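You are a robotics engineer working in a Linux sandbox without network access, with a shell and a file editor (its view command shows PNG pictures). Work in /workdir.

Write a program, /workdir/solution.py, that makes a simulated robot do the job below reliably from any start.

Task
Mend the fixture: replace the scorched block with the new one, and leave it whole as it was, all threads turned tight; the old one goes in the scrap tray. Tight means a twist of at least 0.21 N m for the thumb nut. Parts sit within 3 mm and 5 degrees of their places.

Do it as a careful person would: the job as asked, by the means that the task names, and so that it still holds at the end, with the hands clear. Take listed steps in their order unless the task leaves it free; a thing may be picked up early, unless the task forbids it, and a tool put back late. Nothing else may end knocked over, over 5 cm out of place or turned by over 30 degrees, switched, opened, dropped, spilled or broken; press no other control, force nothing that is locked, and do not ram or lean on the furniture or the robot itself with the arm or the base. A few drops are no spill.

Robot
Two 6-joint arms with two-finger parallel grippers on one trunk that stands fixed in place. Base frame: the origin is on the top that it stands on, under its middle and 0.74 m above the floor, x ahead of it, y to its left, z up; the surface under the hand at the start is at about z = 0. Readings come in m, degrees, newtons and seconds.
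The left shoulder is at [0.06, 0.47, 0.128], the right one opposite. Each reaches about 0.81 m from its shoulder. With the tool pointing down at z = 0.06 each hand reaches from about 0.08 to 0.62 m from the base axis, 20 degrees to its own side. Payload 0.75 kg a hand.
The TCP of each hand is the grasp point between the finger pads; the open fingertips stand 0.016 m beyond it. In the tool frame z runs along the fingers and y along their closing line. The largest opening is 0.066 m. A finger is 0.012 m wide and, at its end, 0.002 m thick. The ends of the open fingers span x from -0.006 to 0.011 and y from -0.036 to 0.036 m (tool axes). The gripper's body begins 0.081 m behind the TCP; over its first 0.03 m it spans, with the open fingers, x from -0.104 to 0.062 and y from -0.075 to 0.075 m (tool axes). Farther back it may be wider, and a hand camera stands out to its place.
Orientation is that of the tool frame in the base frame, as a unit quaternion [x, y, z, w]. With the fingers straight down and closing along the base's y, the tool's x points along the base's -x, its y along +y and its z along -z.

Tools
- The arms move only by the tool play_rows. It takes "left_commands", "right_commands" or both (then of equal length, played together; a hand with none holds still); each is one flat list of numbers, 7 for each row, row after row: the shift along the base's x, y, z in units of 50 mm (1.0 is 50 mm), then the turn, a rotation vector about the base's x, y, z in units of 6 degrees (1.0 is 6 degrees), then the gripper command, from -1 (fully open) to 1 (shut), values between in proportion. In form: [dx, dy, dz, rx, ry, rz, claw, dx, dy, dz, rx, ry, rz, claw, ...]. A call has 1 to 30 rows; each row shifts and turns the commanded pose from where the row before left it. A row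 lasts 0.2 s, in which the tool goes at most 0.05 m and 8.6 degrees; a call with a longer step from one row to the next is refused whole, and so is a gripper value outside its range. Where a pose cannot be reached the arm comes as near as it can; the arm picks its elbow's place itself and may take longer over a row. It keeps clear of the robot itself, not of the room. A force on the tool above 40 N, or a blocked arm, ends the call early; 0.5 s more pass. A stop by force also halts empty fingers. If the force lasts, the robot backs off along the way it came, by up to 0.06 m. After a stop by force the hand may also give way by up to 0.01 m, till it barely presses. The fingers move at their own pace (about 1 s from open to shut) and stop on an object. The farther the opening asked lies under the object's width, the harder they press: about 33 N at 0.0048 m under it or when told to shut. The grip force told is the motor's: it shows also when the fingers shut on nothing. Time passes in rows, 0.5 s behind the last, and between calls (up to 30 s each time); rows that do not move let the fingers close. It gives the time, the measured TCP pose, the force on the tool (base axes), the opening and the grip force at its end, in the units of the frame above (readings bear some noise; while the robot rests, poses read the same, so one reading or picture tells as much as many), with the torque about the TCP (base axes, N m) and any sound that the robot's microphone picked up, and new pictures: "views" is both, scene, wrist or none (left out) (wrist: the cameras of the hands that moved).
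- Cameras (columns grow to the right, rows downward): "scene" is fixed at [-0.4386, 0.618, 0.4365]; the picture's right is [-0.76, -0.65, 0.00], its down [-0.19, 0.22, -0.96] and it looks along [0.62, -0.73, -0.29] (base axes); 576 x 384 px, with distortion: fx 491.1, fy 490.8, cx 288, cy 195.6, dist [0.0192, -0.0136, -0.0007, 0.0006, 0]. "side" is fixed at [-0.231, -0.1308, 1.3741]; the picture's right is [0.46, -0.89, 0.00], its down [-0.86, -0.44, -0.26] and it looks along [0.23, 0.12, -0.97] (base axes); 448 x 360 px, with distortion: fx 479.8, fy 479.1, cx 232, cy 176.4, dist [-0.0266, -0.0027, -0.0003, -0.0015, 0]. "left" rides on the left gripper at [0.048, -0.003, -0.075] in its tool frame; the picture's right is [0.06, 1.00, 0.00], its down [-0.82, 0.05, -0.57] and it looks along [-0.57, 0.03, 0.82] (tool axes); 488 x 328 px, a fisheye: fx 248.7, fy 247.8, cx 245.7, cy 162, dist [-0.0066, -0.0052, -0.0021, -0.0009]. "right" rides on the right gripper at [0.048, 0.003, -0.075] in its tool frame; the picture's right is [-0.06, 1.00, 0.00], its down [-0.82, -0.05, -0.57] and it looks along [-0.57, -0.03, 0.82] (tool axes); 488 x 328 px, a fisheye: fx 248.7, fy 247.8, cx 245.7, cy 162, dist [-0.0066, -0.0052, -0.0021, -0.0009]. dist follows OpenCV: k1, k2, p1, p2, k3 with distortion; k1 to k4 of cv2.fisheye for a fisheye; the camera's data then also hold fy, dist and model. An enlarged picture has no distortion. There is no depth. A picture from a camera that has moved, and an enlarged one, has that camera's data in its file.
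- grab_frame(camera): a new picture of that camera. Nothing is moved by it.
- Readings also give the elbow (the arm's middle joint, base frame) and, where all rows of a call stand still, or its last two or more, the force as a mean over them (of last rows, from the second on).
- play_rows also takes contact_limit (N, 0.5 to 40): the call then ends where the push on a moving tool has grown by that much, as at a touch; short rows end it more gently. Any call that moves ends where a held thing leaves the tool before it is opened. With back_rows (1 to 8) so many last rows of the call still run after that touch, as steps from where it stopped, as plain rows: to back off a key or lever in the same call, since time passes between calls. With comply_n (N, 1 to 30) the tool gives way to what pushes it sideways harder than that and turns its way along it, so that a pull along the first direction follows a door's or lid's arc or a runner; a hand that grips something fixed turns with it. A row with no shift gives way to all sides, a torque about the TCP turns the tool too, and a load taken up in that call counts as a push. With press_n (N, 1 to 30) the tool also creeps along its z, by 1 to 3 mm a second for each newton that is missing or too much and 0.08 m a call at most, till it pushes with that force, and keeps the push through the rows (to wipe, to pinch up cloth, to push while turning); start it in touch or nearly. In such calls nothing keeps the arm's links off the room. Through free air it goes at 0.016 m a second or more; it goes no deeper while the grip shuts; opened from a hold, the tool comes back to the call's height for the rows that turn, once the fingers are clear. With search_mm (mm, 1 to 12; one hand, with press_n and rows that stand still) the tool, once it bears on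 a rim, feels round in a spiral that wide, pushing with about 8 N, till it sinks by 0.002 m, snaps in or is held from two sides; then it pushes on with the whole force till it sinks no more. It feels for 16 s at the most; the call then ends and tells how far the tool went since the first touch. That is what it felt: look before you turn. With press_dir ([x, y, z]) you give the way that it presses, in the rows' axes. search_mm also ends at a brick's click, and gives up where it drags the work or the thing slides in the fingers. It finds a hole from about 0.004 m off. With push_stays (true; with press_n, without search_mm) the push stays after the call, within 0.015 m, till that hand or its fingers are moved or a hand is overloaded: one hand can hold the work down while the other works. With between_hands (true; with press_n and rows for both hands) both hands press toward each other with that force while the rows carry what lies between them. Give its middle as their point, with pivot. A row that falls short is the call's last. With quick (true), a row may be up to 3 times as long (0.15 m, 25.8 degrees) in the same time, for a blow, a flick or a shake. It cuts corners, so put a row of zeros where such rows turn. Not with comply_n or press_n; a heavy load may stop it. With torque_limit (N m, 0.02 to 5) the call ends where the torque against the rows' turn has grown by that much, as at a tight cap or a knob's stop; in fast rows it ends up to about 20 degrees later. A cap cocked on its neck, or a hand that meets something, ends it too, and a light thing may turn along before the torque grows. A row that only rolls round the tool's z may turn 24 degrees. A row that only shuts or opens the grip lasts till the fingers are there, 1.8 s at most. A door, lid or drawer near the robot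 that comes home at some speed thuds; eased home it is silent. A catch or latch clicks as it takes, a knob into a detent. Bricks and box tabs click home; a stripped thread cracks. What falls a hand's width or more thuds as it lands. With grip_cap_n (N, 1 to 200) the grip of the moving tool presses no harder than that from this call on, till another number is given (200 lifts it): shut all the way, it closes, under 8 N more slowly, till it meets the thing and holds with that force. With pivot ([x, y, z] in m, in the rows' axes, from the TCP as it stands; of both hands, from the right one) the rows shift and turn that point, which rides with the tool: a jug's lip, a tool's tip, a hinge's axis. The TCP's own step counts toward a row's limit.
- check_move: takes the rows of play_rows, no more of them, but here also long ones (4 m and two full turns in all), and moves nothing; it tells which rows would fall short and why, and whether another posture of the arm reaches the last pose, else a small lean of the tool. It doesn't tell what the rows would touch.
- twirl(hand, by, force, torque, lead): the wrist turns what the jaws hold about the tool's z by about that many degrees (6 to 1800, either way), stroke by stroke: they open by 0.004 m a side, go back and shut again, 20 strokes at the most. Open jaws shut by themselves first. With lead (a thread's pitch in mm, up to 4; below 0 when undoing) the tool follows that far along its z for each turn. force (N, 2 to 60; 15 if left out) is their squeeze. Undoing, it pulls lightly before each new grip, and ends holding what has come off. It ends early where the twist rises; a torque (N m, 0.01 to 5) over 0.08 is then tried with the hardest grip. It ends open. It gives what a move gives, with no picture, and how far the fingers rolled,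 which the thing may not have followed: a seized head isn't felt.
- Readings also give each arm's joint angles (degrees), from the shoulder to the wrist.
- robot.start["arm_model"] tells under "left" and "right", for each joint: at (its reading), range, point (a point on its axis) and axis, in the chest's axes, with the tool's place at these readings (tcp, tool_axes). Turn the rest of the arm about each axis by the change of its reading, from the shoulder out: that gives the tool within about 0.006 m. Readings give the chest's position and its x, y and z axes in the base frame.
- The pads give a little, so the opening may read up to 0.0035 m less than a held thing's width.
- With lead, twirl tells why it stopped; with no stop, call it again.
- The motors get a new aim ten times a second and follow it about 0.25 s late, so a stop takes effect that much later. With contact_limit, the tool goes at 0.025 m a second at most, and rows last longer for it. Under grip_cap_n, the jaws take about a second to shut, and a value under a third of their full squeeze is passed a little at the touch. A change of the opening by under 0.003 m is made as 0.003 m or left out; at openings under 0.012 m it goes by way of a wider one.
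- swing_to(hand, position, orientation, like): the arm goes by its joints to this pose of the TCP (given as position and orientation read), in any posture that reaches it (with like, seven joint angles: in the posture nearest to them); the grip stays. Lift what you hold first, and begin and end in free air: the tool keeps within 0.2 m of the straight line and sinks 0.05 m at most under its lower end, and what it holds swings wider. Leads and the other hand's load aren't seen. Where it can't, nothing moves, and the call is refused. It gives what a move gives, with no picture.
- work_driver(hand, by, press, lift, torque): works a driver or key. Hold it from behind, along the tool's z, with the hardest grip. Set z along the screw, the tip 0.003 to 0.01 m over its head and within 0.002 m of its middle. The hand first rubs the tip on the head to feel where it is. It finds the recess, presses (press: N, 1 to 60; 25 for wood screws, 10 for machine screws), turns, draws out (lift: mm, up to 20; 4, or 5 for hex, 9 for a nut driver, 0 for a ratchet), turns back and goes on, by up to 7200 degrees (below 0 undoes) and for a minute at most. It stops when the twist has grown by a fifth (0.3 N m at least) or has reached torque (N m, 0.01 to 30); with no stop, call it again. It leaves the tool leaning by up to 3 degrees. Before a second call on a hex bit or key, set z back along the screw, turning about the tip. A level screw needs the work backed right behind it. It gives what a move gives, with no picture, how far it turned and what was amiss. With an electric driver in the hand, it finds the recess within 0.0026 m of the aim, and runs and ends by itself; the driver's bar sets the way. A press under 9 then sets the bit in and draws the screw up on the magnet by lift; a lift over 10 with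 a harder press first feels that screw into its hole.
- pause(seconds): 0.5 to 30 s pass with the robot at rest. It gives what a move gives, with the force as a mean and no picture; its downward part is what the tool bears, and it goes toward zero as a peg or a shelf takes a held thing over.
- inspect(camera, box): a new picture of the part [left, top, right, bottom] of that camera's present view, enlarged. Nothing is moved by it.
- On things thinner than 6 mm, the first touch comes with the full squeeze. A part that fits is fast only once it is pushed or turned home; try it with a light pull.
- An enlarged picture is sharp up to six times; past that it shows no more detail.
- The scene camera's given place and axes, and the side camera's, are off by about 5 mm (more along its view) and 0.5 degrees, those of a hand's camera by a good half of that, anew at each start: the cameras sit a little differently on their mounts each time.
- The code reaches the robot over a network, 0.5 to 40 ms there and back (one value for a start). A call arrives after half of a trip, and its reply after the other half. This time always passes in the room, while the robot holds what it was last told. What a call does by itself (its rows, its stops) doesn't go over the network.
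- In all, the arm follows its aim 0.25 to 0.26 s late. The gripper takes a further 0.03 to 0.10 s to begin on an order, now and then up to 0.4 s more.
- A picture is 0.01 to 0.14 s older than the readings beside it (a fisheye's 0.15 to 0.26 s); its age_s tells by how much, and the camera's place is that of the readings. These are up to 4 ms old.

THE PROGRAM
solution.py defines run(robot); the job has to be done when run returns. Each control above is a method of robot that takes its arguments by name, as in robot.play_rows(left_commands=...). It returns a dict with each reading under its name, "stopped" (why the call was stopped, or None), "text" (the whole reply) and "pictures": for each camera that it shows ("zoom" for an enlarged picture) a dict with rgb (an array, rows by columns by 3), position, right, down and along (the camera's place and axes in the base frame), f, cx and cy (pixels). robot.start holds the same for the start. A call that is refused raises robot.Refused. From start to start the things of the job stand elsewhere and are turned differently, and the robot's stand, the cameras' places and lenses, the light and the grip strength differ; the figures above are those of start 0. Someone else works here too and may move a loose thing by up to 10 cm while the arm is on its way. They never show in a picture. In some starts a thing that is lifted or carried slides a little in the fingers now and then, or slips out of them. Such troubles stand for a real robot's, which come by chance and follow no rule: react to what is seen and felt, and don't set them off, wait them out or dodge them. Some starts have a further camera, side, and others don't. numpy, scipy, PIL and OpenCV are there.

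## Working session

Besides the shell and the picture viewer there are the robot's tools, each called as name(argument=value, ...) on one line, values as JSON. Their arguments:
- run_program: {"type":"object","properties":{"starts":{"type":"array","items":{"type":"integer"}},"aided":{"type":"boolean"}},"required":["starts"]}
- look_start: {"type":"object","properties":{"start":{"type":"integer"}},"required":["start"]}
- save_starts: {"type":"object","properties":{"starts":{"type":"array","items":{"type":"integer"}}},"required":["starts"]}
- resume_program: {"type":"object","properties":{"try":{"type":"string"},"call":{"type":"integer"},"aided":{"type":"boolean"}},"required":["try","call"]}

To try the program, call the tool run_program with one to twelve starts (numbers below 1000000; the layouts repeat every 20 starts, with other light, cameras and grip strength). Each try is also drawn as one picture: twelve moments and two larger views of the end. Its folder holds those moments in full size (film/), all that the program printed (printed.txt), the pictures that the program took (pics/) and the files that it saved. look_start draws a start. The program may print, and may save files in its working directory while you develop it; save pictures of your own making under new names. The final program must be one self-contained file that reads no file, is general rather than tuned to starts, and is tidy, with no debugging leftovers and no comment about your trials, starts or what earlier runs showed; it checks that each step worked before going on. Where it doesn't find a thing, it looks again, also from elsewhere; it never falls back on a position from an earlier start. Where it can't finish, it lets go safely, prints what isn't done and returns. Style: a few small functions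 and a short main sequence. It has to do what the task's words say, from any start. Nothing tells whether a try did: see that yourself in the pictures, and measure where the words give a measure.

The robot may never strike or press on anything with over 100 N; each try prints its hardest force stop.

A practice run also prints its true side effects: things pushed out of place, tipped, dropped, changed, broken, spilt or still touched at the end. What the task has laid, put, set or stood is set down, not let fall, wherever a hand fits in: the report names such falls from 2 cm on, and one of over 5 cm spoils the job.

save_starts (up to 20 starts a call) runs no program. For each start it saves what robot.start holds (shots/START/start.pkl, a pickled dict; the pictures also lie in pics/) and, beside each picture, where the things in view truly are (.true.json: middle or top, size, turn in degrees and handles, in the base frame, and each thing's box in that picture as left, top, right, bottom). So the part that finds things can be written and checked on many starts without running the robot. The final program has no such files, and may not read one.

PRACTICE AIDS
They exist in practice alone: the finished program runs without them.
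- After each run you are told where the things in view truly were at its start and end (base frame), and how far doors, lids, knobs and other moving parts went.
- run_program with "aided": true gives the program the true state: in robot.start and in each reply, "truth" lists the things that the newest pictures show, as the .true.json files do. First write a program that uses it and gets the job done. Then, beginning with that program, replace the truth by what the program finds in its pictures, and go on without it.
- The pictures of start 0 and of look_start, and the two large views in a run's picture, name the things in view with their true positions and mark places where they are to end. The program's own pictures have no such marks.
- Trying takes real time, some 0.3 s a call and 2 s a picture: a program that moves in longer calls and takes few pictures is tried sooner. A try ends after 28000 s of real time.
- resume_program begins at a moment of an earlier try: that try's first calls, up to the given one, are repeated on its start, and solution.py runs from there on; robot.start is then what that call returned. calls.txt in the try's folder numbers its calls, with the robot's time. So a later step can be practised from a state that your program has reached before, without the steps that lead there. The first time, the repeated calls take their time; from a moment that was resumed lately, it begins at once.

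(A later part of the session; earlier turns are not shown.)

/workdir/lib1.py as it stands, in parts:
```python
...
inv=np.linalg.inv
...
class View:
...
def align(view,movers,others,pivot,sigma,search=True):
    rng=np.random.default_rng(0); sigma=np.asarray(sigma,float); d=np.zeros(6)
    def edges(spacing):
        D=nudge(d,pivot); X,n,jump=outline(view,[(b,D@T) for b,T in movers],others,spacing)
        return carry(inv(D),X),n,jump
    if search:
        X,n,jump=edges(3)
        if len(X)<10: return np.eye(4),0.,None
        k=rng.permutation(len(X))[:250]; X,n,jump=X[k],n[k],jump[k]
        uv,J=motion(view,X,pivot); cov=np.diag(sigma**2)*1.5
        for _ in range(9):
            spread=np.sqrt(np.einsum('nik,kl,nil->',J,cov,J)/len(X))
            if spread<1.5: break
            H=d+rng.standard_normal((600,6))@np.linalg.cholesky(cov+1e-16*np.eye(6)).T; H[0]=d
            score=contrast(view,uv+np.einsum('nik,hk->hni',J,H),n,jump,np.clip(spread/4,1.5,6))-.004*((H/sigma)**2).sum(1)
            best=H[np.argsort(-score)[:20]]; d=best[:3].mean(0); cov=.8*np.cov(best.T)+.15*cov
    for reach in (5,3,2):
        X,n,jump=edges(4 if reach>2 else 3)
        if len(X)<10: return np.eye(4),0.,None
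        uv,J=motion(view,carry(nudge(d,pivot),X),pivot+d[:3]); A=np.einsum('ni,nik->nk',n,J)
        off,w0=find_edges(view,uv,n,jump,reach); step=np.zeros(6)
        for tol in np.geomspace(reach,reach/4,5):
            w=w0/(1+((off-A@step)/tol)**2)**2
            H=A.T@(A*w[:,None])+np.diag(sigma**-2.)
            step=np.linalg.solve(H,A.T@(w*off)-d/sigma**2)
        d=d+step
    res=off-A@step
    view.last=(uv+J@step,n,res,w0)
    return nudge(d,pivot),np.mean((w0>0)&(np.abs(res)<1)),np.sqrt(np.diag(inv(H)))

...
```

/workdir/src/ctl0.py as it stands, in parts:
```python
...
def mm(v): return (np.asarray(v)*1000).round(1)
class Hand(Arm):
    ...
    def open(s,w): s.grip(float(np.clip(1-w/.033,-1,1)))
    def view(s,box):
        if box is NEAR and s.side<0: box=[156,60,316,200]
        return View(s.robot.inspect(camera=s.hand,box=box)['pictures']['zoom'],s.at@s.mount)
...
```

View /workdir/tmp/m.png

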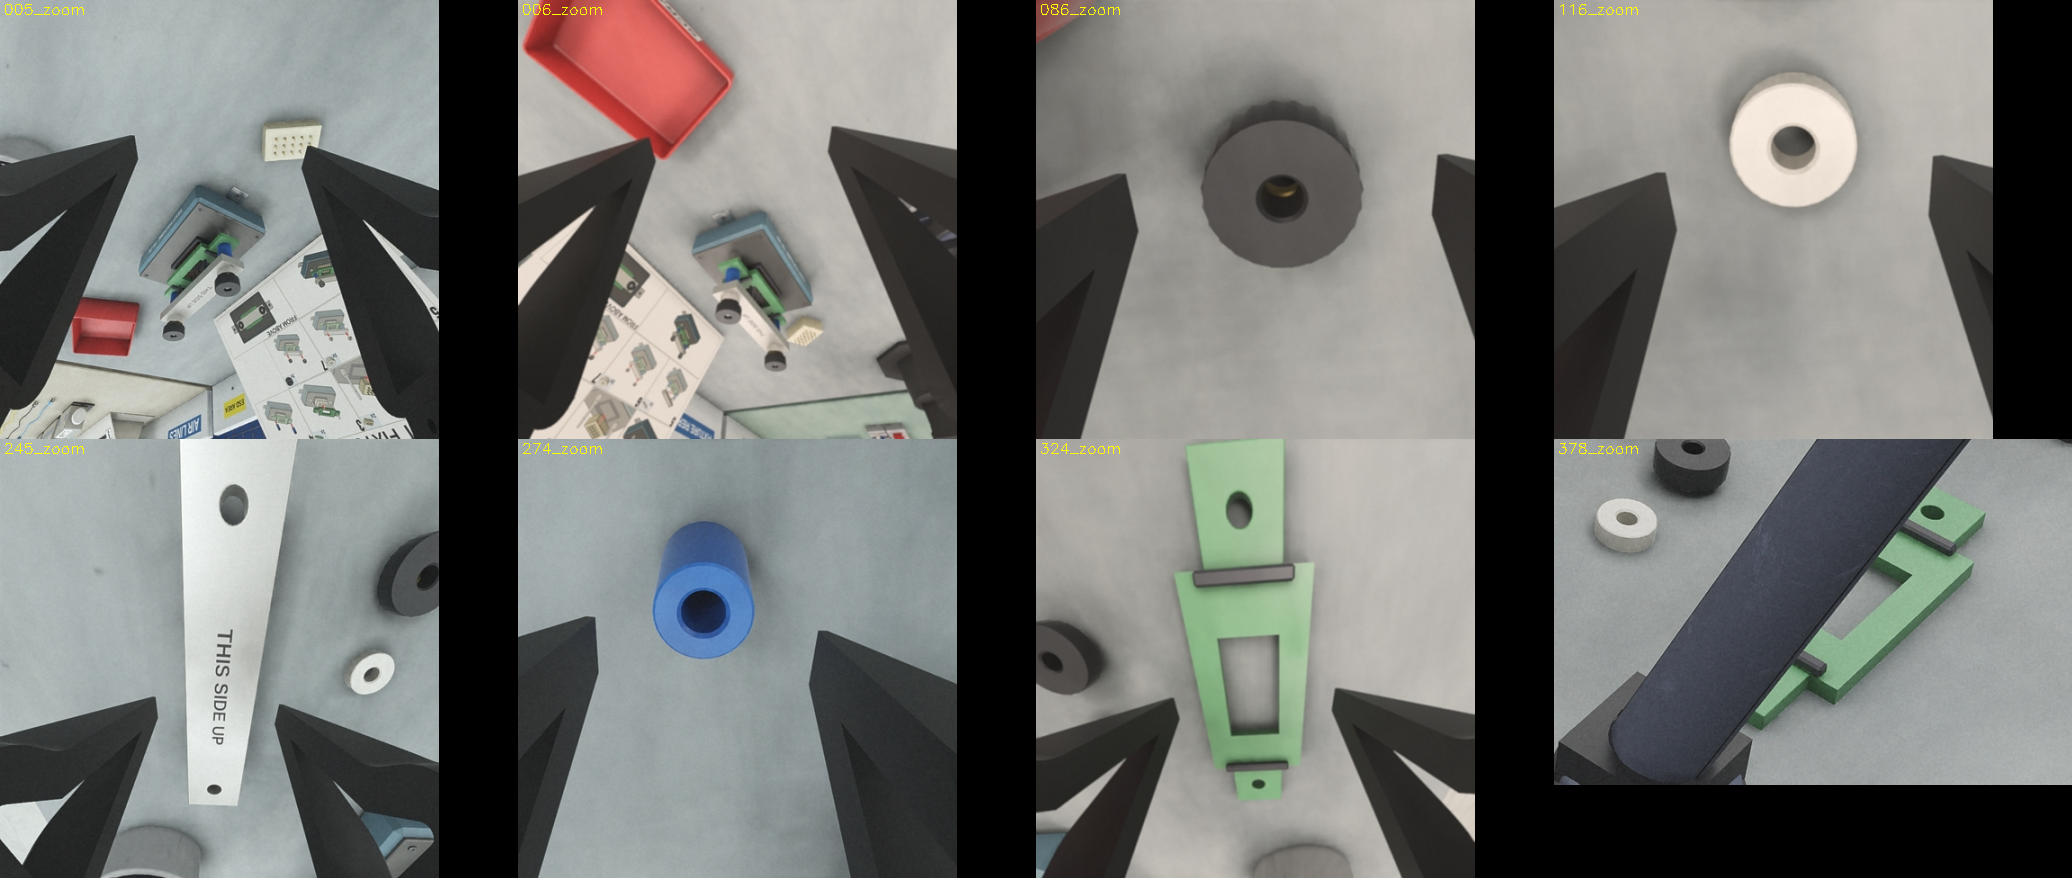

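```bash
mkdir -p /workdir/p && cd /workdir/p && cat > a_geo.py <<'E'
"""Mend the test fixture: strip it, swap the scorched block for the new one, build it up again.

The motors' readings are only roughly true. So each hand works out where it is, and where the
parts are, by fitting a model of the parts to the edges that its own camera sees.
Poses are 4 x 4 matrices in metres; the shapes of the parts are given in millimetres.
"""
import cv2
import numpy as np
from numpy.linalg import inv, norm, solve
from scipy.spatial import ConvexHull
from scipy.spatial.transform import Rotation

MM = 1e-3


class Mishap(Exception):
    """A step has not worked."""


# ---------------------------------------------------------------- poses

def pose(place=(0, 0, 0), axes=np.eye(3)):
    T = np.eye(4)
    T[:3, 3], T[:3, :3] = place, axes
    return T


def turn(vector):
    return cv2.Rodrigues(np.asarray(vector, float))[0]


def yaw(degrees):
    return turn([0, 0, np.radians(degrees)])


def heading(T):
    return np.degrees(np.arctan2(T[1, 0], T[0, 0]))


def raised(T, by):
    return pose([0, 0, by]) @ T


def at_height(T, z):
    return raised(T, z - T[2, 3])


def flat(T):
    """The same pose, standing level on the table."""
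    return pose([T[0, 3], T[1, 3], 0], yaw(heading(T)))


def gap(A, B):
    """The shift and the rotation vector that lead from pose A to pose B."""
    return np.r_[B[:3, 3] - A[:3, 3], Rotation.from_matrix(B[:3, :3] @ A[:3, :3].T).as_rotvec()]


def nudge(d, pivot):
    """The motion that turns by d[3:] about the pivot and shifts by d[:3]."""
    R = turn(d[3:])
    return pose(pivot + d[:3] - R @ pivot, R)


def spread(across, up, tilt, twist):
    """How unsure a pose is, from millimetres and degrees."""
    return np.r_[np.array([across, across, up]) * MM, np.radians([tilt, tilt, twist])] + 1e-6


def carry(T, points):
    return points @ T[:3, :3].T + T[:3, 3]


def unit(v):
    return v / (norm(v, axis=-1, keepdims=True) + 1e-12)


def grid(xs, ys):
    return np.stack(np.meshgrid(xs, ys, [0.]), -1).reshape(-1, 3)


E
cat > b_model.py <<'E'
# ---------------------------------------------------------------- the parts

class Solid:
    """A convex body of one colour. Its marks lie along its edges, 1 mm apart: each holds
    its place, the step to the next one and the normals of the two faces that meet there."""

    def __init__(self, corners, colour):
        P = np.array(corners, float) * MM
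        hull = ConvexHull(P)
        faces = hull.equations
        self.colour = np.array(colour, float)
        self.planes = faces[np.unique(faces.round(5), axis=0, return_index=True)[1]]
        self.middle = P.mean(0)
        self.radius = norm(P - self.middle, axis=1).max()
        marks = []
        for (i, k), j in np.ndenumerate(hull.neighbors):
            if j > i and faces[i, :3] @ faces[j, :3] < .9999:
                a, b = P[np.delete(hull.simplices[i], k)]
                n = int(np.ceil(norm(b - a) / MM))
                marks += [[a + (b - a) * (m + .5) / n, (b - a) / n, faces[i, :3], faces[j, :3]]
                          for m in range(n)]
        self.marks = np.array(marks)


def box(hx, hy, z0, z1, colour, x=0, y=0, bevel=0):
    cuts = np.unique(bevel * (1 - np.eye(3)), axis=0)
    return Solid([(x + i * (hx - a), y + j * (hy - b), z) for a, b, c in cuts
                  for i in SIDES for j in SIDES for z in (z0 + c, z1 - c)], colour)


def disc(r, z0, z1, colour, x=0, y=0, top=None):
    angles = np.linspace(0, 2 * np.pi, 40 if r > 6 else 20, endpoint=False)
    return Solid([(x + q * np.cos(a), y + q * np.sin(a), z)
                  for q, z in ((r, z0), (top or r, z1)) for a in angles], colour)


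def both(half):
    return half(-1) + half(1)


SIDES = (-1, 1)
TABLE, DARK, STEEL, WHITE = (160, 161, 162), (88, 88, 92), (165, 162, 158), (200, 199, 193)
GREEN, RED, UNKNOWN = (120, 166, 126), (205, 85, 85), (np.nan,) * 3
POST, POST_TOP, RIM = 68, 139.7, 52.5
SHAPES = {
    "fixture": [box(64.8, 99.8, 0, 42, (110, 138, 148), bevel=4.9),
                box(60.7, 95.7, 42, 45, (120, 118, 115))] + both(lambda s: [
                    box(14.7, 12, 0, 3, (175, 170, 168), y=s * 109.5),
                    disc(4.3, 3, 5, DARK, y=s * 111.9),
                    box(29, 1.85, 45, RIM, DARK, y=s * 39.15),
                    box(1.85, 41, 45, RIM, DARK, x=s * 27.15),
                    disc(8.9, 45, 67, STEEL, y=s * POST),
                    disc(4, 67, 118, UNKNOWN, y=s * POST),
                    disc(4, 118, 138, STEEL, y=s * POST),
                    disc(4, 138, POST_TOP, STEEL, y=s * POST, top=3)]),
    "scorched block": [box(23, 35, 0, 22, (100, 72, 55), bevel=1)],
    "new block": [box(23, 35, 0, 22, (215, 208, 178), bevel=1)],
    "plate": both(lambda s: [box(6.8, 52.1, 0, 8, GREEN, x=s * 21.2),
                             box(16, 28.5, 0, 8, GREEN, y=s * 55.5),
                             box(20, 2.7, 8, 12, DARK, y=s * 49.4),
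                             disc(5, 7, 8.02, (65, 95, 70), y=s * POST)]),
    "sleeve": [disc(9.95, 0, 30, (60, 95, 165)), disc(5.2, 29, 30.02, (30, 42, 76))],
    "bridge": [box(18, 84, 24, 36, WHITE)] + both(lambda s: [
        disc(2.5, 0, 24, UNKNOWN, 11, s * 37, top=4),
        disc(2.5, 0, 24, UNKNOWN, -11, s * 37, top=4),
        disc(5, 35, 36.02, (110, 110, 108), y=s * POST)]),
    "collar": [disc(12.5, 0, 9, (197, 191, 185)), disc(5.2, 8, 9.02, (140, 139, 134))],
    "nut": [disc(15.5, 5, 17, (74, 75, 77)), disc(10, 0, 5, (150, 120, 55)),
            disc(5.2, 16, 17.02, (45, 45, 45))],
    "tray": [box(62, 85, 0, 4, RED)] + both(lambda s: [box(1.5, 85, 0, 45, RED, x=s * 61),
                                                       box(62.5, 1.5, 0, 45, RED, y=s * 83.5)]),
}
FINGERS = {s: [
    Solid([(x, s * y, 16) for x in (-2.3, 7.7) for y in (0, 1.5)]
          + [(x, s * y, -44) for x in (-24.8, 19.3) for y in (6.2, 28.3)], (55, 55, 55)),
    Solid([(x, s * y, z) for x, inner, z in ((27, 9, -25), (10, 17, -16), (30, 5, -70), (-40, 5, -70))
           for y in (inner, 60)] + [(-26, s * 6, -44), (-26, s * 60, -30)], UNKNOWN)] for s in SIDES}
# The width between the fingers, the TCP's height over the part's foot, and the height of
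# that foot when the part first meets the posts or the rim of the pocket.
HANDLING = {"scorched block": (46, 27, RIM), "new block": (46, 27, RIM), "plate": (56, 17, POST_TOP),
            "sleeve": (20, 30, POST_TOP), "bridge": (36, 39, POST_TOP - 24),
            "collar": (25, 18, POST_TOP), "nut": (31, 21, POST_TOP)}
# The fixture's parts from the bottom up, with the y and z of their seats.
STACK = [("scorched block", 0, 45), ("plate", 0, 67), ("sleeve", -POST, 75), ("sleeve", POST, 75),
         ("bridge", 0, 81), ("collar", POST, 117), ("collar", -POST, 117),
         ("nut", -POST, 126), ("nut", POST, 126)]
PITCH, THREAD = 1.25 * MM, 8 * MM


class Part:
    """A thing of the job: T is where it is believed to be, seat where it belongs."""

    def __init__(self, name, seat=None, mounted=False):
        self.name, self.seat, self.mounted = name, seat, mounted
        self.T = seat if mounted else None
        self.solids = SHAPES[name]
        self.points = np.concatenate([solid.marks[::4, 0] for solid in self.solids])
        self.size = np.abs(self.points).max(0)
        self.round = name in ("sleeve", "collar", "nut")
        self.width, self.hold, self.entry = np.array(HANDLING.get(name, (0, 0, 0))) * MM


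def bodies(parts):
    return [(part.solids, part.T) for part in parts if part.T is not None]


E
cat > c_vis.py <<'E'
# ---------------------------------------------------------------- seeing

class View:
    """A picture without distortion, and the pose T of the camera that took it."""

    def __init__(self, picture, T, gain):
        self.image = (picture["rgb"] * gain).astype("f4")
        self.f, self.centre, self.T = picture["f"], np.array([picture["cx"], picture["cy"]]) - .5, T

    def project(self, points):
        p = (points - self.T[:3, 3]) @ self.T[:3, :3]
        return self.centre + self.f * p[..., :2] / np.maximum(p[..., 2:], MM)

    def rays(self, uv):
        return unit(np.c_[(uv - self.centre) / self.f, np.ones(len(uv))]) @ self.T[:3, :3].T

    def shows(self, uv):
        return ((uv > 3) & (uv < np.array(self.image.shape[1::-1]) - 4)).all(-1)


def sample(image, uv, border=cv2.BORDER_REPLICATE):
    return cv2.remap(image, uv.astype("f4"), None, cv2.INTER_LINEAR, borderMode=border)


def cast(scene, eye, rays):
    """How far each ray goes into the model, and the colour that it meets."""
    depth, colour = np.full(len(rays), 9.), np.tile(np.array(TABLE, float), (len(rays), 1))
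    for solids, T in scene:
        origin, ways = carry(inv(T), eye), rays @ T[:3, :3]
        for solid in solids:
            middle, normals = solid.middle - origin, solid.planes[:, :3]
            k = np.flatnonzero((ways @ middle) ** 2 > middle @ middle - solid.radius ** 2)
            slope = ways[k] @ normals.T + 1e-12
            t = -(normals @ origin + solid.planes[:, 3]) / slope
            enter, leave = np.where(slope < 0, t, -9), np.where(slope > 0, t, 9).min(1)
            face, near = enter.argmax(1), enter.max(1)
            hit = (near > 0) & (near < leave) & (near < depth[k])
            depth[k[hit]] = near[hit]
            colour[k[hit]] = np.outer(.72 + .28 * normals[face[hit]] @ T[2, :3], solid.colour)
    return depth, colour


def outline(view, movers, others):
    """Points on the visible edges of the movers; for each, the way across the edge in the
    picture, the change of colour expected along that way, and whose edge it is."""
    marks = [np.concatenate([s.marks for s in solids]) @ T[:3, :3].T + np.outer([1, 0, 0, 0], T[:3, 3])
             for solids, T in movers]
    owner = np.repeat(np.arange(len(marks)), [len(m) for m in marks])
    X, step, n1, n2 = np.concatenate(marks).transpose(1, 0, 2)
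    eye, uv = view.T[:3, 3], view.project(X)
    front1, front2 = ((eye - X) * n1).sum(1) > 0, ((eye - X) * n2).sum(1) > 0
    along = view.project(X + step) - uv
    edge = ((front1 != front2) | front1 & ((n1 * n2).sum(1) < .6)) & view.shows(uv)
    k = np.flatnonzero(np.diff(np.cumsum(edge * norm(along, axis=1)) // 3, prepend=0))
    across = unit(along[k])[:, ::-1] * [1, -1]
    beside = np.vstack([uv[k] + d * across for d in (0, .1, -.1, 1.5, -1.5)])
    depth, colour = cast(movers + others, eye, view.rays(beside))
    c = colour.reshape(5, -1, 3)
    jump = c[1] - c[2]
    alone = norm(c[3] - c[1], axis=1) + norm(c[4] - c[2], axis=1) + 1 < .4 * norm(jump, axis=1)
    good = alone & (depth[:len(k)] > norm(X[k] - eye, axis=1) - .3 * MM)
    return X[k][good], across[good], jump[good], owner[k][good]


def edginess(change, jump):
    """How much a change of colour looks like the expected one. Between similar greys
    either may be the brighter, as metal mirrors its surroundings."""
    grey = jump.mean(-1, keepdims=True)
    doubt = 1 - np.abs(grey[..., 0]) / 90 - norm(jump - grey, axis=-1) / 20
    expected = (change * unit(grey + 3 * (jump - grey))).sum(-1)
    return np.where(doubt > 0, np.maximum(expected, doubt * norm(change, axis=-1)), expected)


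def find_edges(view, uv, across, jump, reach):
    """How many pixels from each point its edge really lies, and how much to trust that."""
    s = np.arange(-reach - 1, reach + 1.1, .5)
    lines = uv[:, None] + s[:, None] * across[:, None]
    profile = sum(sample(view.image, lines + k * across[:, None, ::-1] * [1, -1]) for k in (-1, 0, 1)) / 3
    g = edginess(profile[:, 3:] - profile[:, :-3], jump[:, None])
    s, before, here, after = s[1:-4] + .75, g[:, :-2], g[:, 1:-1], g[:, 2:]
    peak = (here > before) & (here >= after)
    k = (peak * np.minimum(here, 50) * np.exp(-.7 * (s / reach) ** 2)).argmax(1)
    a, b, c, found = (v[np.arange(len(k)), k] for v in (before, here, after, peak))
    found &= b > np.maximum(6, .08 * norm(jump, axis=1))
    return s[k] + .25 * np.clip((a - c) / (a - 2 * b + c - 1e-6), -1, 1), found * np.minimum(b / 30, 1)


def flow(view, points, pivot):
    """How the points move in the picture under each of the six small motions about the pivot."""
    moved = [view.project(carry(nudge(d * 1e-5, pivot), points)) for d in np.eye(6)]
    return (np.stack(moved, -1) - view.project(points)[..., None]) / 1e-5


def rough_fit(view, edges, pivot, sigma):
    """Search by ever narrower random draws for the motion that lays the edges on the picture."""
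    rng = np.random.default_rng(0)
    some = rng.permutation(len(edges[0]))[:250]
    X, across, jump, _ = (v[some] for v in edges)
    uv, J, d, cov = view.project(X), flow(view, X, pivot), np.zeros(6), np.diag(1.5 * sigma ** 2)
    for _ in range(9):
        blur = np.sqrt(np.einsum("nik,kl,nil->", J, cov, J) / max(len(X), 1))
        if blur < 1.5:
            break
        w = np.clip(blur / 4, 1.5, 6)
        draws = np.vstack([d, rng.multivariate_normal(d, cov, 600)])
        image, at = cv2.GaussianBlur(view.image, (0, 0), w / 2), uv + (J @ draws.T).transpose(2, 0, 1)
        change = sample(image, at + w * across) - sample(image, at - w * across)
        match = edginess(change, jump) / np.sqrt((change ** 2 + .16 * jump ** 2).sum(-1) + 400)
        best = draws[np.argsort(.004 * ((draws / sigma) ** 2).sum(1) - match.mean(1))[:20]]
        d, cov = best[:3].mean(0), .8 * np.cov(best.T) + .15 * cov
    return d


def fit(view, movers, others, pivot, sigma):
    """The motion that brings the movers to where the picture shows them, and the share of their
    edges that then match. All but the first may also shift a little by themselves."""
    sigmas = np.concatenate([sigma] + [spread(.3, .15, 0, .2)] * (len(movers) - 1))
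    d = np.zeros((len(movers), 6))
    d[0] = rough_fit(view, outline(view, movers, others), pivot, sigma)
    for reach in (5, 3, 2):
        moved = [(solids, nudge(d[0], pivot) @ nudge(d[i] * (i > 0), T[:3, 3]) @ T)
                 for i, (solids, T) in enumerate(movers)]
        X, across, jump, owner = outline(view, moved, others)
        if len(X) < 12:
            return np.eye(4), 0.
        pivots = [pivot + d[0, :3]] + [T[:3, 3] for _, T in moved[1:]]
        A = np.hstack([np.einsum("ni,nik,n->nk", across, flow(view, X, p), (owner == i) | (i == 0))
                       for i, p in enumerate(pivots)])
        offset, trust = find_edges(view, view.project(X), across, jump, reach)
        step = np.zeros(d.size)
        for tolerance in np.geomspace(reach, reach / 4, 5):
            W = A.T * trust / (1 + ((offset - A @ step) / tolerance) ** 2) ** 2
            step = solve(W @ A + np.diag(sigmas ** -2), W @ offset - d.ravel() / sigmas ** 2)
        d += step.reshape(-1, 6)
    view.__dict__.setdefault('last', []).append((view.project(X) + across * (A @ step)[:, None], offset - A @ step, trust))  #D
    return nudge(d[0], pivot), np.mean((trust > 0) & (np.abs(offset - A @ step) < 1))


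def tint(rgb):
    """Colours as brightness and hue, measured from the table's."""
    return np.log((rgb + 15) / np.add(TABLE, 15)) @ np.array([[.33, 2, 0], [.33, -2, -2], [.33, 0, 2]])


def likely_places(view, part, screens):
    """The three poses on the table at which the picture looks most like the part."""
    rows, columns = view.image.shape[:2]
    pixels = grid(np.arange(2, columns, 4), np.arange(2, rows, 4))[:, :2]
    free = (cast(screens, view.T[:3, 3], view.rays(pixels))[0] > 1).reshape(rows // 4, -1).astype("u1")
    free = cv2.resize(cv2.erode(free, np.ones((3, 3))), (columns, rows))
    image = (tint(cv2.GaussianBlur(view.image, (0, 0), 1)) * free[..., None]).astype("f4")
    eye = np.array([0, 0, 2.])
    rays = unit(grid(*[np.linspace(-1, 1, 14) * (1.2 * h + 6 * MM) for h in part.size[:2]]) - eye)
    depth, colour = cast([(part.solids, np.eye(4))], eye, rays)
    points = eye + rays * np.minimum(depth, -2 / rays[:, 2])[:, None]
    wanted = (tint(colour) - tint(colour).mean(0)).astype("f4")
    pace = np.clip(part.size[0] / 3, 4 * MM, 10 * MM)
    spots = grid(np.arange(-.18, .48, pace), np.arange(-.5, .5, pace))
    spots = spots[view.shows(view.project(spots)) & (norm((spots - view.T[:3, 3])[:, :2], axis=1) < .5)]
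    turns, scores = [0] if part.round else np.arange(-90, 90, 15), []
    for angle in turns:
        seen = sample(image, view.project(spots[:, None] + points @ yaw(angle).T), cv2.BORDER_CONSTANT)
        seen -= seen.mean(1, keepdims=True)
        scores.append(2 * (seen * wanted).sum((1, 2)) / ((seen ** 2).sum((1, 2)) + (wanted ** 2).sum()))
    scores, places = np.array(scores), []
    while len(places) < 3 and scores.max() > .3:
        a, k = np.unravel_index(scores.argmax(), scores.shape)
        note('   cand', part.name, mm(spots[k]), turns[a], '%.2f' % scores.max())  #D
        places.append(pose(spots[k], yaw(turns[a])))
        scores[:, norm(spots - spots[k], axis=1) < part.size[0]] = 0
    return places


E
cd .. && cat > t5.py <<'E'
import pickle,time
exec(open('p/a_geo.py').read()+open('p/b_model.py').read()+open('p/c_vis.py').read())
np.set_printoptions(precision=2,suppress=True,linewidth=200)
note=print; mm=lambda v:(np.asarray(v)*1000).round(1)
views=pickle.load(open('tmp/views.pkl','rb')); P,BA=pickle.load(open('tmp/ba.pkl','rb'))
WB={h:168/np.median(views[n]['pic']['rgb'][:250].reshape(-1,3),0) for h,n in (('left',5),('right',6))}
nm=lambda a:{'base':'fixture','old':'scorched block'}.get(a,a)
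fing=lambda T,w:[(FINGERS[s],T@pose([0,s*w/2,0])) for s in SIDES]
rng=np.random.default_rng(1)
if __name__=='__main__':
  for n,b in BA.items():
    k=views[n]; tool=b['cam']@inv(b['mnt']); out=[]
    seated=[];held=[]
    for a,T in b['parts']:
        S=[pose([.27,.01+y*MM,z*MM]) for kind,y,z in [('fixture',0,0)]+STACK if kind==nm(a) and norm(T[:3,3]-[.27,.01+y*MM,z*MM])<.004]
        (seated if S else held).append((SHAPES[nm(a)],S[0] if S else T))
    t=time.time()
    if k['pic']['f']<300:
      for r in range(4):
        E=nudge(rng.standard_normal(6)*spread(2.5,2.5,.8,.8),tool[:3,3]); v=View(k['pic'],E@b['cam'],WB[k['hand']])
        D,q=fit(v,seated,fing(E@tool,k['w'])+[(s,E@T) for s,T in held],tool[:3,3],spread(3,3,1,1))
        out.append(np.r_[mm((inv(D)@E@tool-tool)[:3,3]),q])
      print(n,'cam',np.mean(out,0),np.std(out,0),'%.2f'%((time.time()-t)/4))
    if held:
      out=[]; s,T=held[0]
      for r in range(4):
        E=nudge(rng.standard_normal(6)*spread(1.5,1.5,2,0),tool[:3,3]); v=View(k['pic'],b['cam'],WB[k['hand']])
        D,q=fit(v,[(s,E@T)],fing(tool,k['w'])+seated,tool[:3,3],spread(2,2,3,1)); G=inv(tool)@D@E@T
        out.append(np.r_[mm(G[:3,3]),np.degrees(G[:2,2]),q])
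      print(n,'   held',int(k['pic']['f']),np.mean(out,0),np.std(out,0))
  for n,name in ((5,'fixture'),(6,'fixture'),(5,'new block'),(6,'tray'),(210,'bridge'),(210,'collar'),(284,'plate'),(284,'nut')):
    k=views[n]; v=View(k['pic'],k['cam'],WB[k['hand']]); t=time.time(); likely_places(v,Part(name),fing(k['tool'],k['w'])); print(time.time()-t)
E
python3 t5.py
```

```text
9 cam [0.05 0.   0.03 0.8 ] [0.05 0.   0.04 0.  ] 0.27
15 cam [0.03 0.   0.17 0.78] [0.04 0.   0.04 0.  ] 0.31
62 cam [-0.05 -0.22 -0.15  0.85] [0.05 0.04 0.11 0.  ] 0.26
62    held 255 [-5.   -0.3  17.4  -0.69  0.1   0.95] [0.   0.   0.   0.05 0.06 0.  ]
63    held 685 [-4.7  -0.3  17.02 -1.01 -0.01  0.83] [0.   0.   0.04 0.01 0.   0.  ]
73 cam [-0.08 -0.15  0.15  0.81] [0.04 0.05 0.05 0.  ] 0.25
79 cam [0.   0.   0.23 0.77] [0.   0.   0.04 0.  ] 0.28
85 cam [0.   0.1  0.1  0.76] [0. 0. 0. 0.] 0.29
88 cam [0.05 0.1  0.08 0.76] [0.11 0.   0.04 0.  ] 0.24
88    held 255 [ 1.97  0.05 17.55  1.75 -0.25  0.6 ] [0.11 0.05 0.26 0.22 0.42 0.03]
99 cam [-0.08  0.2   0.1   0.83] [0.04 0.   0.   0.01] 0.24
105 cam [0.   0.17 0.1  0.78] [0.   0.04 0.   0.  ] 0.27
153 cam [ 0.2   0.   -0.2   0.84] [0.07 0.   0.   0.  ] 0.22
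153    held 255 [-1.3   0.1  25.   -0.33 -0.33  0.97] [0.   0.07 0.   0.04 0.23 0.01]
154    held 685 [-1.3   0.05 24.92 -0.25 -0.34  0.81] [0.   0.05 0.04 0.02 0.04 0.  ]
165 cam [0.   0.05 0.38 0.83] [0.   0.05 0.13 0.01] 0.23
171 cam [0.   0.4  0.8  0.83] [0. 0. 0. 0.] 0.25
177 cam [0.   0.33 0.38 0.83] [0.   0.04 0.04 0.  ] 0.26
180 cam [0.1  0.22 0.05 0.79] [0.07 0.04 0.05 0.  ] 0.20
180    held 255 [ 0.75  0.08 17.55  1.64  0.26  0.89] [0.05 0.04 0.05 0.15 0.33 0.  ]
181    held 685 [ 0.9   0.03 17.35  1.45 -0.32  0.7 ] [0.   0.04 0.05 0.05 0.21 0.  ]
192 cam [0.   0.   0.25 0.87] [0.   0.   0.05 0.  ] 0.25
197 cam [ 0.03 -0.    0.77  0.78] [0.04 0.17 0.13 0.01] 0.28
201 cam [-0.03 -0.1   0.73  0.81] [0.04 0.   0.04 0.01] 0.28
203 cam [ 0.7  -1.1   2.27  0.89] [0.48 0.19 0.08 0.01] 0.19
203    held 255 [ 1.    0.17 38.2  -0.16  0.09  0.84] [0.   0.04 0.   0.   0.11 0.  ]
214 cam [ 0.1  -0.1   0.2   0.81] [0. 0. 0. 0.] 0.19
220 cam [ 0.    0.4  -0.4   0.78] [0. 0. 0. 0.] 0.20
226 cam [ 0.1   0.3  -0.43  0.74] [0.   0.   0.04 0.01] 0.21
229 cam [-0.2  -0.2   0.03  0.77] [0.12 0.07 0.04 0.  ] 0.16
229    held 255 [-0.82  0.1  32.58 -1.32 -0.03  0.78] [0.13 0.   0.33 0.24 0.14 0.01]
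230    held 685 [-0.52  0.05 32.17 -1.14  0.06  0.61] [0.2  0.05 0.74 0.95 0.22 0.01]
241 cam [0.   0.   0.22 0.8 ] [0.   0.   0.04 0.  ] 0.18
247 cam [0.   0.1  0.2  0.77] [0. 0. 0. 0.] 0.20
252 cam [0.03 0.4  0.25 0.7 ] [0.04 0.58 0.09 0.04] 0.21
255 cam [0.38 0.55 0.53 0.75] [0.08 0.05 0.04 0.  ] 0.15
255    held 255 [ 0.22  0.1  31.15 -0.85 -0.32  0.71] [0.04 0.   0.18 0.23 0.1  0.02]
256    held 685 [ 0.5   0.   30.47 -0.17 -0.34  0.56] [0.07 0.   0.44 0.63 0.15 0.02]
266 cam [-0.2  -0.1   0.1   0.81] [0. 0. 0. 0.] 0.18
270 cam [ 0.05 -0.32  0.2   0.78] [0.05 0.04 0.   0.  ] 0.19
276 cam [ 0.23 -0.33  0.23  0.79] [0.04 0.04 0.04 0.01] 0.20
278 cam [0.4  0.   0.08 0.93] [0.19 0.16 0.04 0.01] 0.13
278    held 255 [ 0.3   0.   17.4  -0.41  0.09  0.75] [0.   0.   0.   0.   0.02 0.  ]
288 cam [ 0.   -0.15  0.    0.86] [0.   0.05 0.   0.  ] 0.13
293 cam [ 0.    0.5  -0.05  0.76] [0.   0.5  0.05 0.01] 0.13
299 cam [0.   0.2  0.   0.69] [0.   0.47 0.07 0.02] 0.13
301 cam [-0.08 -0.57  0.65  0.77] [0.08 0.22 0.15 0.  ] 0.11
301    held 255 [-2.8   0.   26.4  -0.26  0.02  0.82] [0.   0.   0.   0.01 0.04 0.  ]
310 cam [-0.25 -0.03  0.    0.7 ] [0.49 0.13 0.   0.01] 0.09
313 cam [ 0.52 -0.55 -0.55  0.82] [0.13 0.11 0.05 0.01] 0.08
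316 cam [ 0.05  0.12 -0.28  0.75] [0.47 0.11 0.08 0.02] 0.10
319 cam [0.   0.   0.   0.82] [0. 0. 0. 0.] 0.10
322 cam [ 0.28  0.22 -0.25  0.88] [0.04 0.04 0.05 0.  ] 0.10
325 cam [ 0.28 -0.05  1.08  0.66] [0.43 0.46 1.92 0.07] 0.10
   cand fixture [230. 110.   0.] -60 0.34
0.3978004455566406
   cand fixture [260. -90.   0.] 75 0.36
0.3947155475616455
   cand new block [264.7 243.7   0. ] -45 0.49
   cand new block [264.7 220.7   0. ] 45 0.43
   cand new block [464.   6.   0.] -15 0.35
0.6386008262634277
   cand tray [ 250. -300.    0.] -75 0.68
   cand tray [ 260. -370.    0.] -75 0.55
   cand tray [ 310. -330.    0.] -15 0.39
0.39907073974609375
   cand bridge [84. 16.  0.] -45 0.49
   cand bridge [-48. -26.   0.] -90 0.47
   cand bridge [  0. -68.   0.] -15 0.47
0.6017088890075684
   cand collar [157.5 212.5   0. ] 0 0.38
   cand collar [-13.3 -33.3   0. ] 0 0.37
   cand collar [ 61.7 279.2   0. ] 0 0.33
0.1439971923828125
   cand plate [  34.7 -201.3    0. ] 0 0.56
   cand plate [  34.7 -173.3    0. ] 0 0.35
0.17618060111999512
   cand nut [ 114.5 -221.     0. ] 0 0.61
   cand nut [  0.8 -55.7   0. ] 0 0.58
   cand nut [ 16.3 -50.5   0. ] 0 0.49
0.05926704406738281
```

```bash
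cd /workdir && python3 - <<'E'
s=open('p/c_vis.py').read()
i=s.index('def likely_places')
s=s[:i]+'''def likeness(view, tints, scene, aims, shifts):
    """How alike the picture and the model look round the aims, for each shift of the model."""
    eye = view.T[:3, 3]
    rays = unit(aims - eye)
    depth, colour = cast(scene, eye, rays)
    points = eye + rays * np.minimum(depth, np.abs(eye[2] / rays[:, 2]))[:, None]
    seen = sample(tints, view.project(points + shifts[:, None]), cv2.BORDER_CONSTANT)
    seen, wanted = (v - v.mean(-2, keepdims=True) for v in (seen, np.nan_to_num(tint(colour))))
    return 2 * (seen * wanted).sum((1, 2)) / ((seen ** 2).sum((1, 2)) + (wanted ** 2).sum() + 1e-6)


def likely_places(view, shape, size, turns, screens):
    """Up to three poses on the table at which the picture looks most like the shape."""
    n = len(view.image)
    rays = view.rays(grid(np.arange(2, n, 4), np.arange(2, n, 4))[:, :2])
    free = (cast(screens, view.T[:3, 3], rays)[0] > 1).reshape(n // 4, -1).astype("u1")
    free = cv2.resize(cv2.erode(free, np.ones((3, 3))), (n, n))
    tints = (tint(cv2.GaussianBlur(view.image, (0, 0), 1)) * free[..., None]).astype("f4")
    aims = np.random.default_rng(0).uniform([-1, -1, 0], 1, (250, 3)) * (1.2 * size + [.006, .006, 0])
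    steps = np.linspace(-.04, .04, int(.24 / min(size[0], .03)), endpoint=False)
    shifts, found = grid(steps, steps), []
    for cell in grid(np.arange(-.16, .45, .08), np.arange(-.48, .49, .08)):
        if view.shows(view.project(cell + shifts)).any() and norm((cell - view.T[:3, 3])[:2]) < .5:
            for R in turns:
                T = pose(cell, R)
                score = likeness(view, tints, [(s, T @ S) for s, S in shape], carry(T, aims), shifts)
                found.append((score.max(), pose(cell + shifts[score.argmax()], R)))
    places = []
    for score, T in sorted(found, key=lambda item: -item[0]):
        if score > .3 and all(norm((T - P)[:3, 3]) > size[0] for P in places):
            if len(places) < 3: note('   cand', mm(T[:3, 3]), round(heading(T)), '%.2f' % score)  #D
            places.append(T)
    return places[:3]


'''
open('p/c_vis.py','w').write(s)
E
cat > t6.py <<'E'
from t5 import *
for n,name in ((5,'fixture'),(6,'fixture'),(5,'new block'),(6,'tray'),(210,'bridge'),(210,'collar'),(284,'plate'),(284,'nut')):
    p=Part(name); shape=[(p.solids,np.eye(4))]+([(SHAPES[a],pose([0,y*MM,z*MM])) for a,y,z in STACK] if name=='fixture' else [])
    k=views[n]; v=View(k['pic'],k['cam'],WB[k['hand']]); t=time.time(); print(n,name)
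    for T in likely_places(v,shape,p.size,[yaw(a) for a in ([0] if p.round else range(-90,90,15))],fing(k['tool'],k['w'])):
        D,q=fit(v,[(s,T@S) for s,S in shape],fing(k['tool'],k['w']),T[:3,3],spread(7,5,2,0 if p.round else 6)); print('       ->',mm((D@T)[:3,3]),round(heading(D@T)),'%.2f'%q)
    print(time.time()-t)
E
python3 t6.py
```

```text
5 fixture
   cand [270.  10.   0.] 0 0.58
   cand [260. 100.   0.] 60 0.30
       -> [269.8  10.3   0.4] 0 0.90
       -> [259.1 102.8  -0.8] 55 0.15
2.3994431495666504
6 fixture
   cand [270.  10.   0.] 0 0.77
   cand [310. 110.   0.] -45 0.30
       -> [270.4  10.4  -0.2] 0 0.83
       -> [315.4 104.   -3.1] -48 0.19
2.1485660076141357
5 new block
   cand [272. 240.   0.] -45 0.64
   cand [376.  48.   0.] 15 0.42
   cand [376.  24.   0.] 0 0.36
       -> [267.5 237.4  -0.4] -49 0.86
       -> [375.9  47.8   0. ] 14 0.07
       -> [371.8  15.4   2.8] 1 0.09
1.043139934539795
6 tray
   cand [ 240. -330.    0.] 15 0.75
   cand [ 190. -290.    0.] -60 0.34
       -> [ 237.2 -333.1   -2.6] 17 0.83
       -> [ 194.6 -283.     1.3] -72 0.12
0.9914004802703857
210 bridge
   cand [ 21.5 -83.1   0. ] -15 0.51
   cand [ 40.  -83.1   0. ] 0 0.49
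   cand [ -3.1 255.4   0. ] -75 0.49
       -> [ 21.5 -83.1   0. ] -15 0.00
       -> [ 40.  -83.1   0. ] 0 0.00
       -> [ -5.6 259.9   4.4] -79 0.20
1.799858570098877
210 collar
   cand [ 40.  -69.5   0. ] 0 0.45
   cand [157.9 212.6   0. ] 0 0.42
       -> [ 40.  -69.5   0. ] 0 0.00
       -> [152.9 212.1   5.5] 0 0.83
0.30753111839294434
284 plate
   cand [  30. -190.    0.] 0 0.64
   cand [   0. -180.    0.] -30 0.35
       -> [  30.9 -197.9    6.5] -1 0.57
       -> [   0.2 -186.    -0.2] -26 0.05
0.7942378520965576
284 nut
   cand [ 120.  -221.3    0. ] 0 0.72
   cand [40. -8.  0.] 0 0.31
       -> [ 120.3 -221.9    6.7] 0 0.78
       -> [ 39.7 -10.   -1.9] 0 0.08
0.21113967895507812
```

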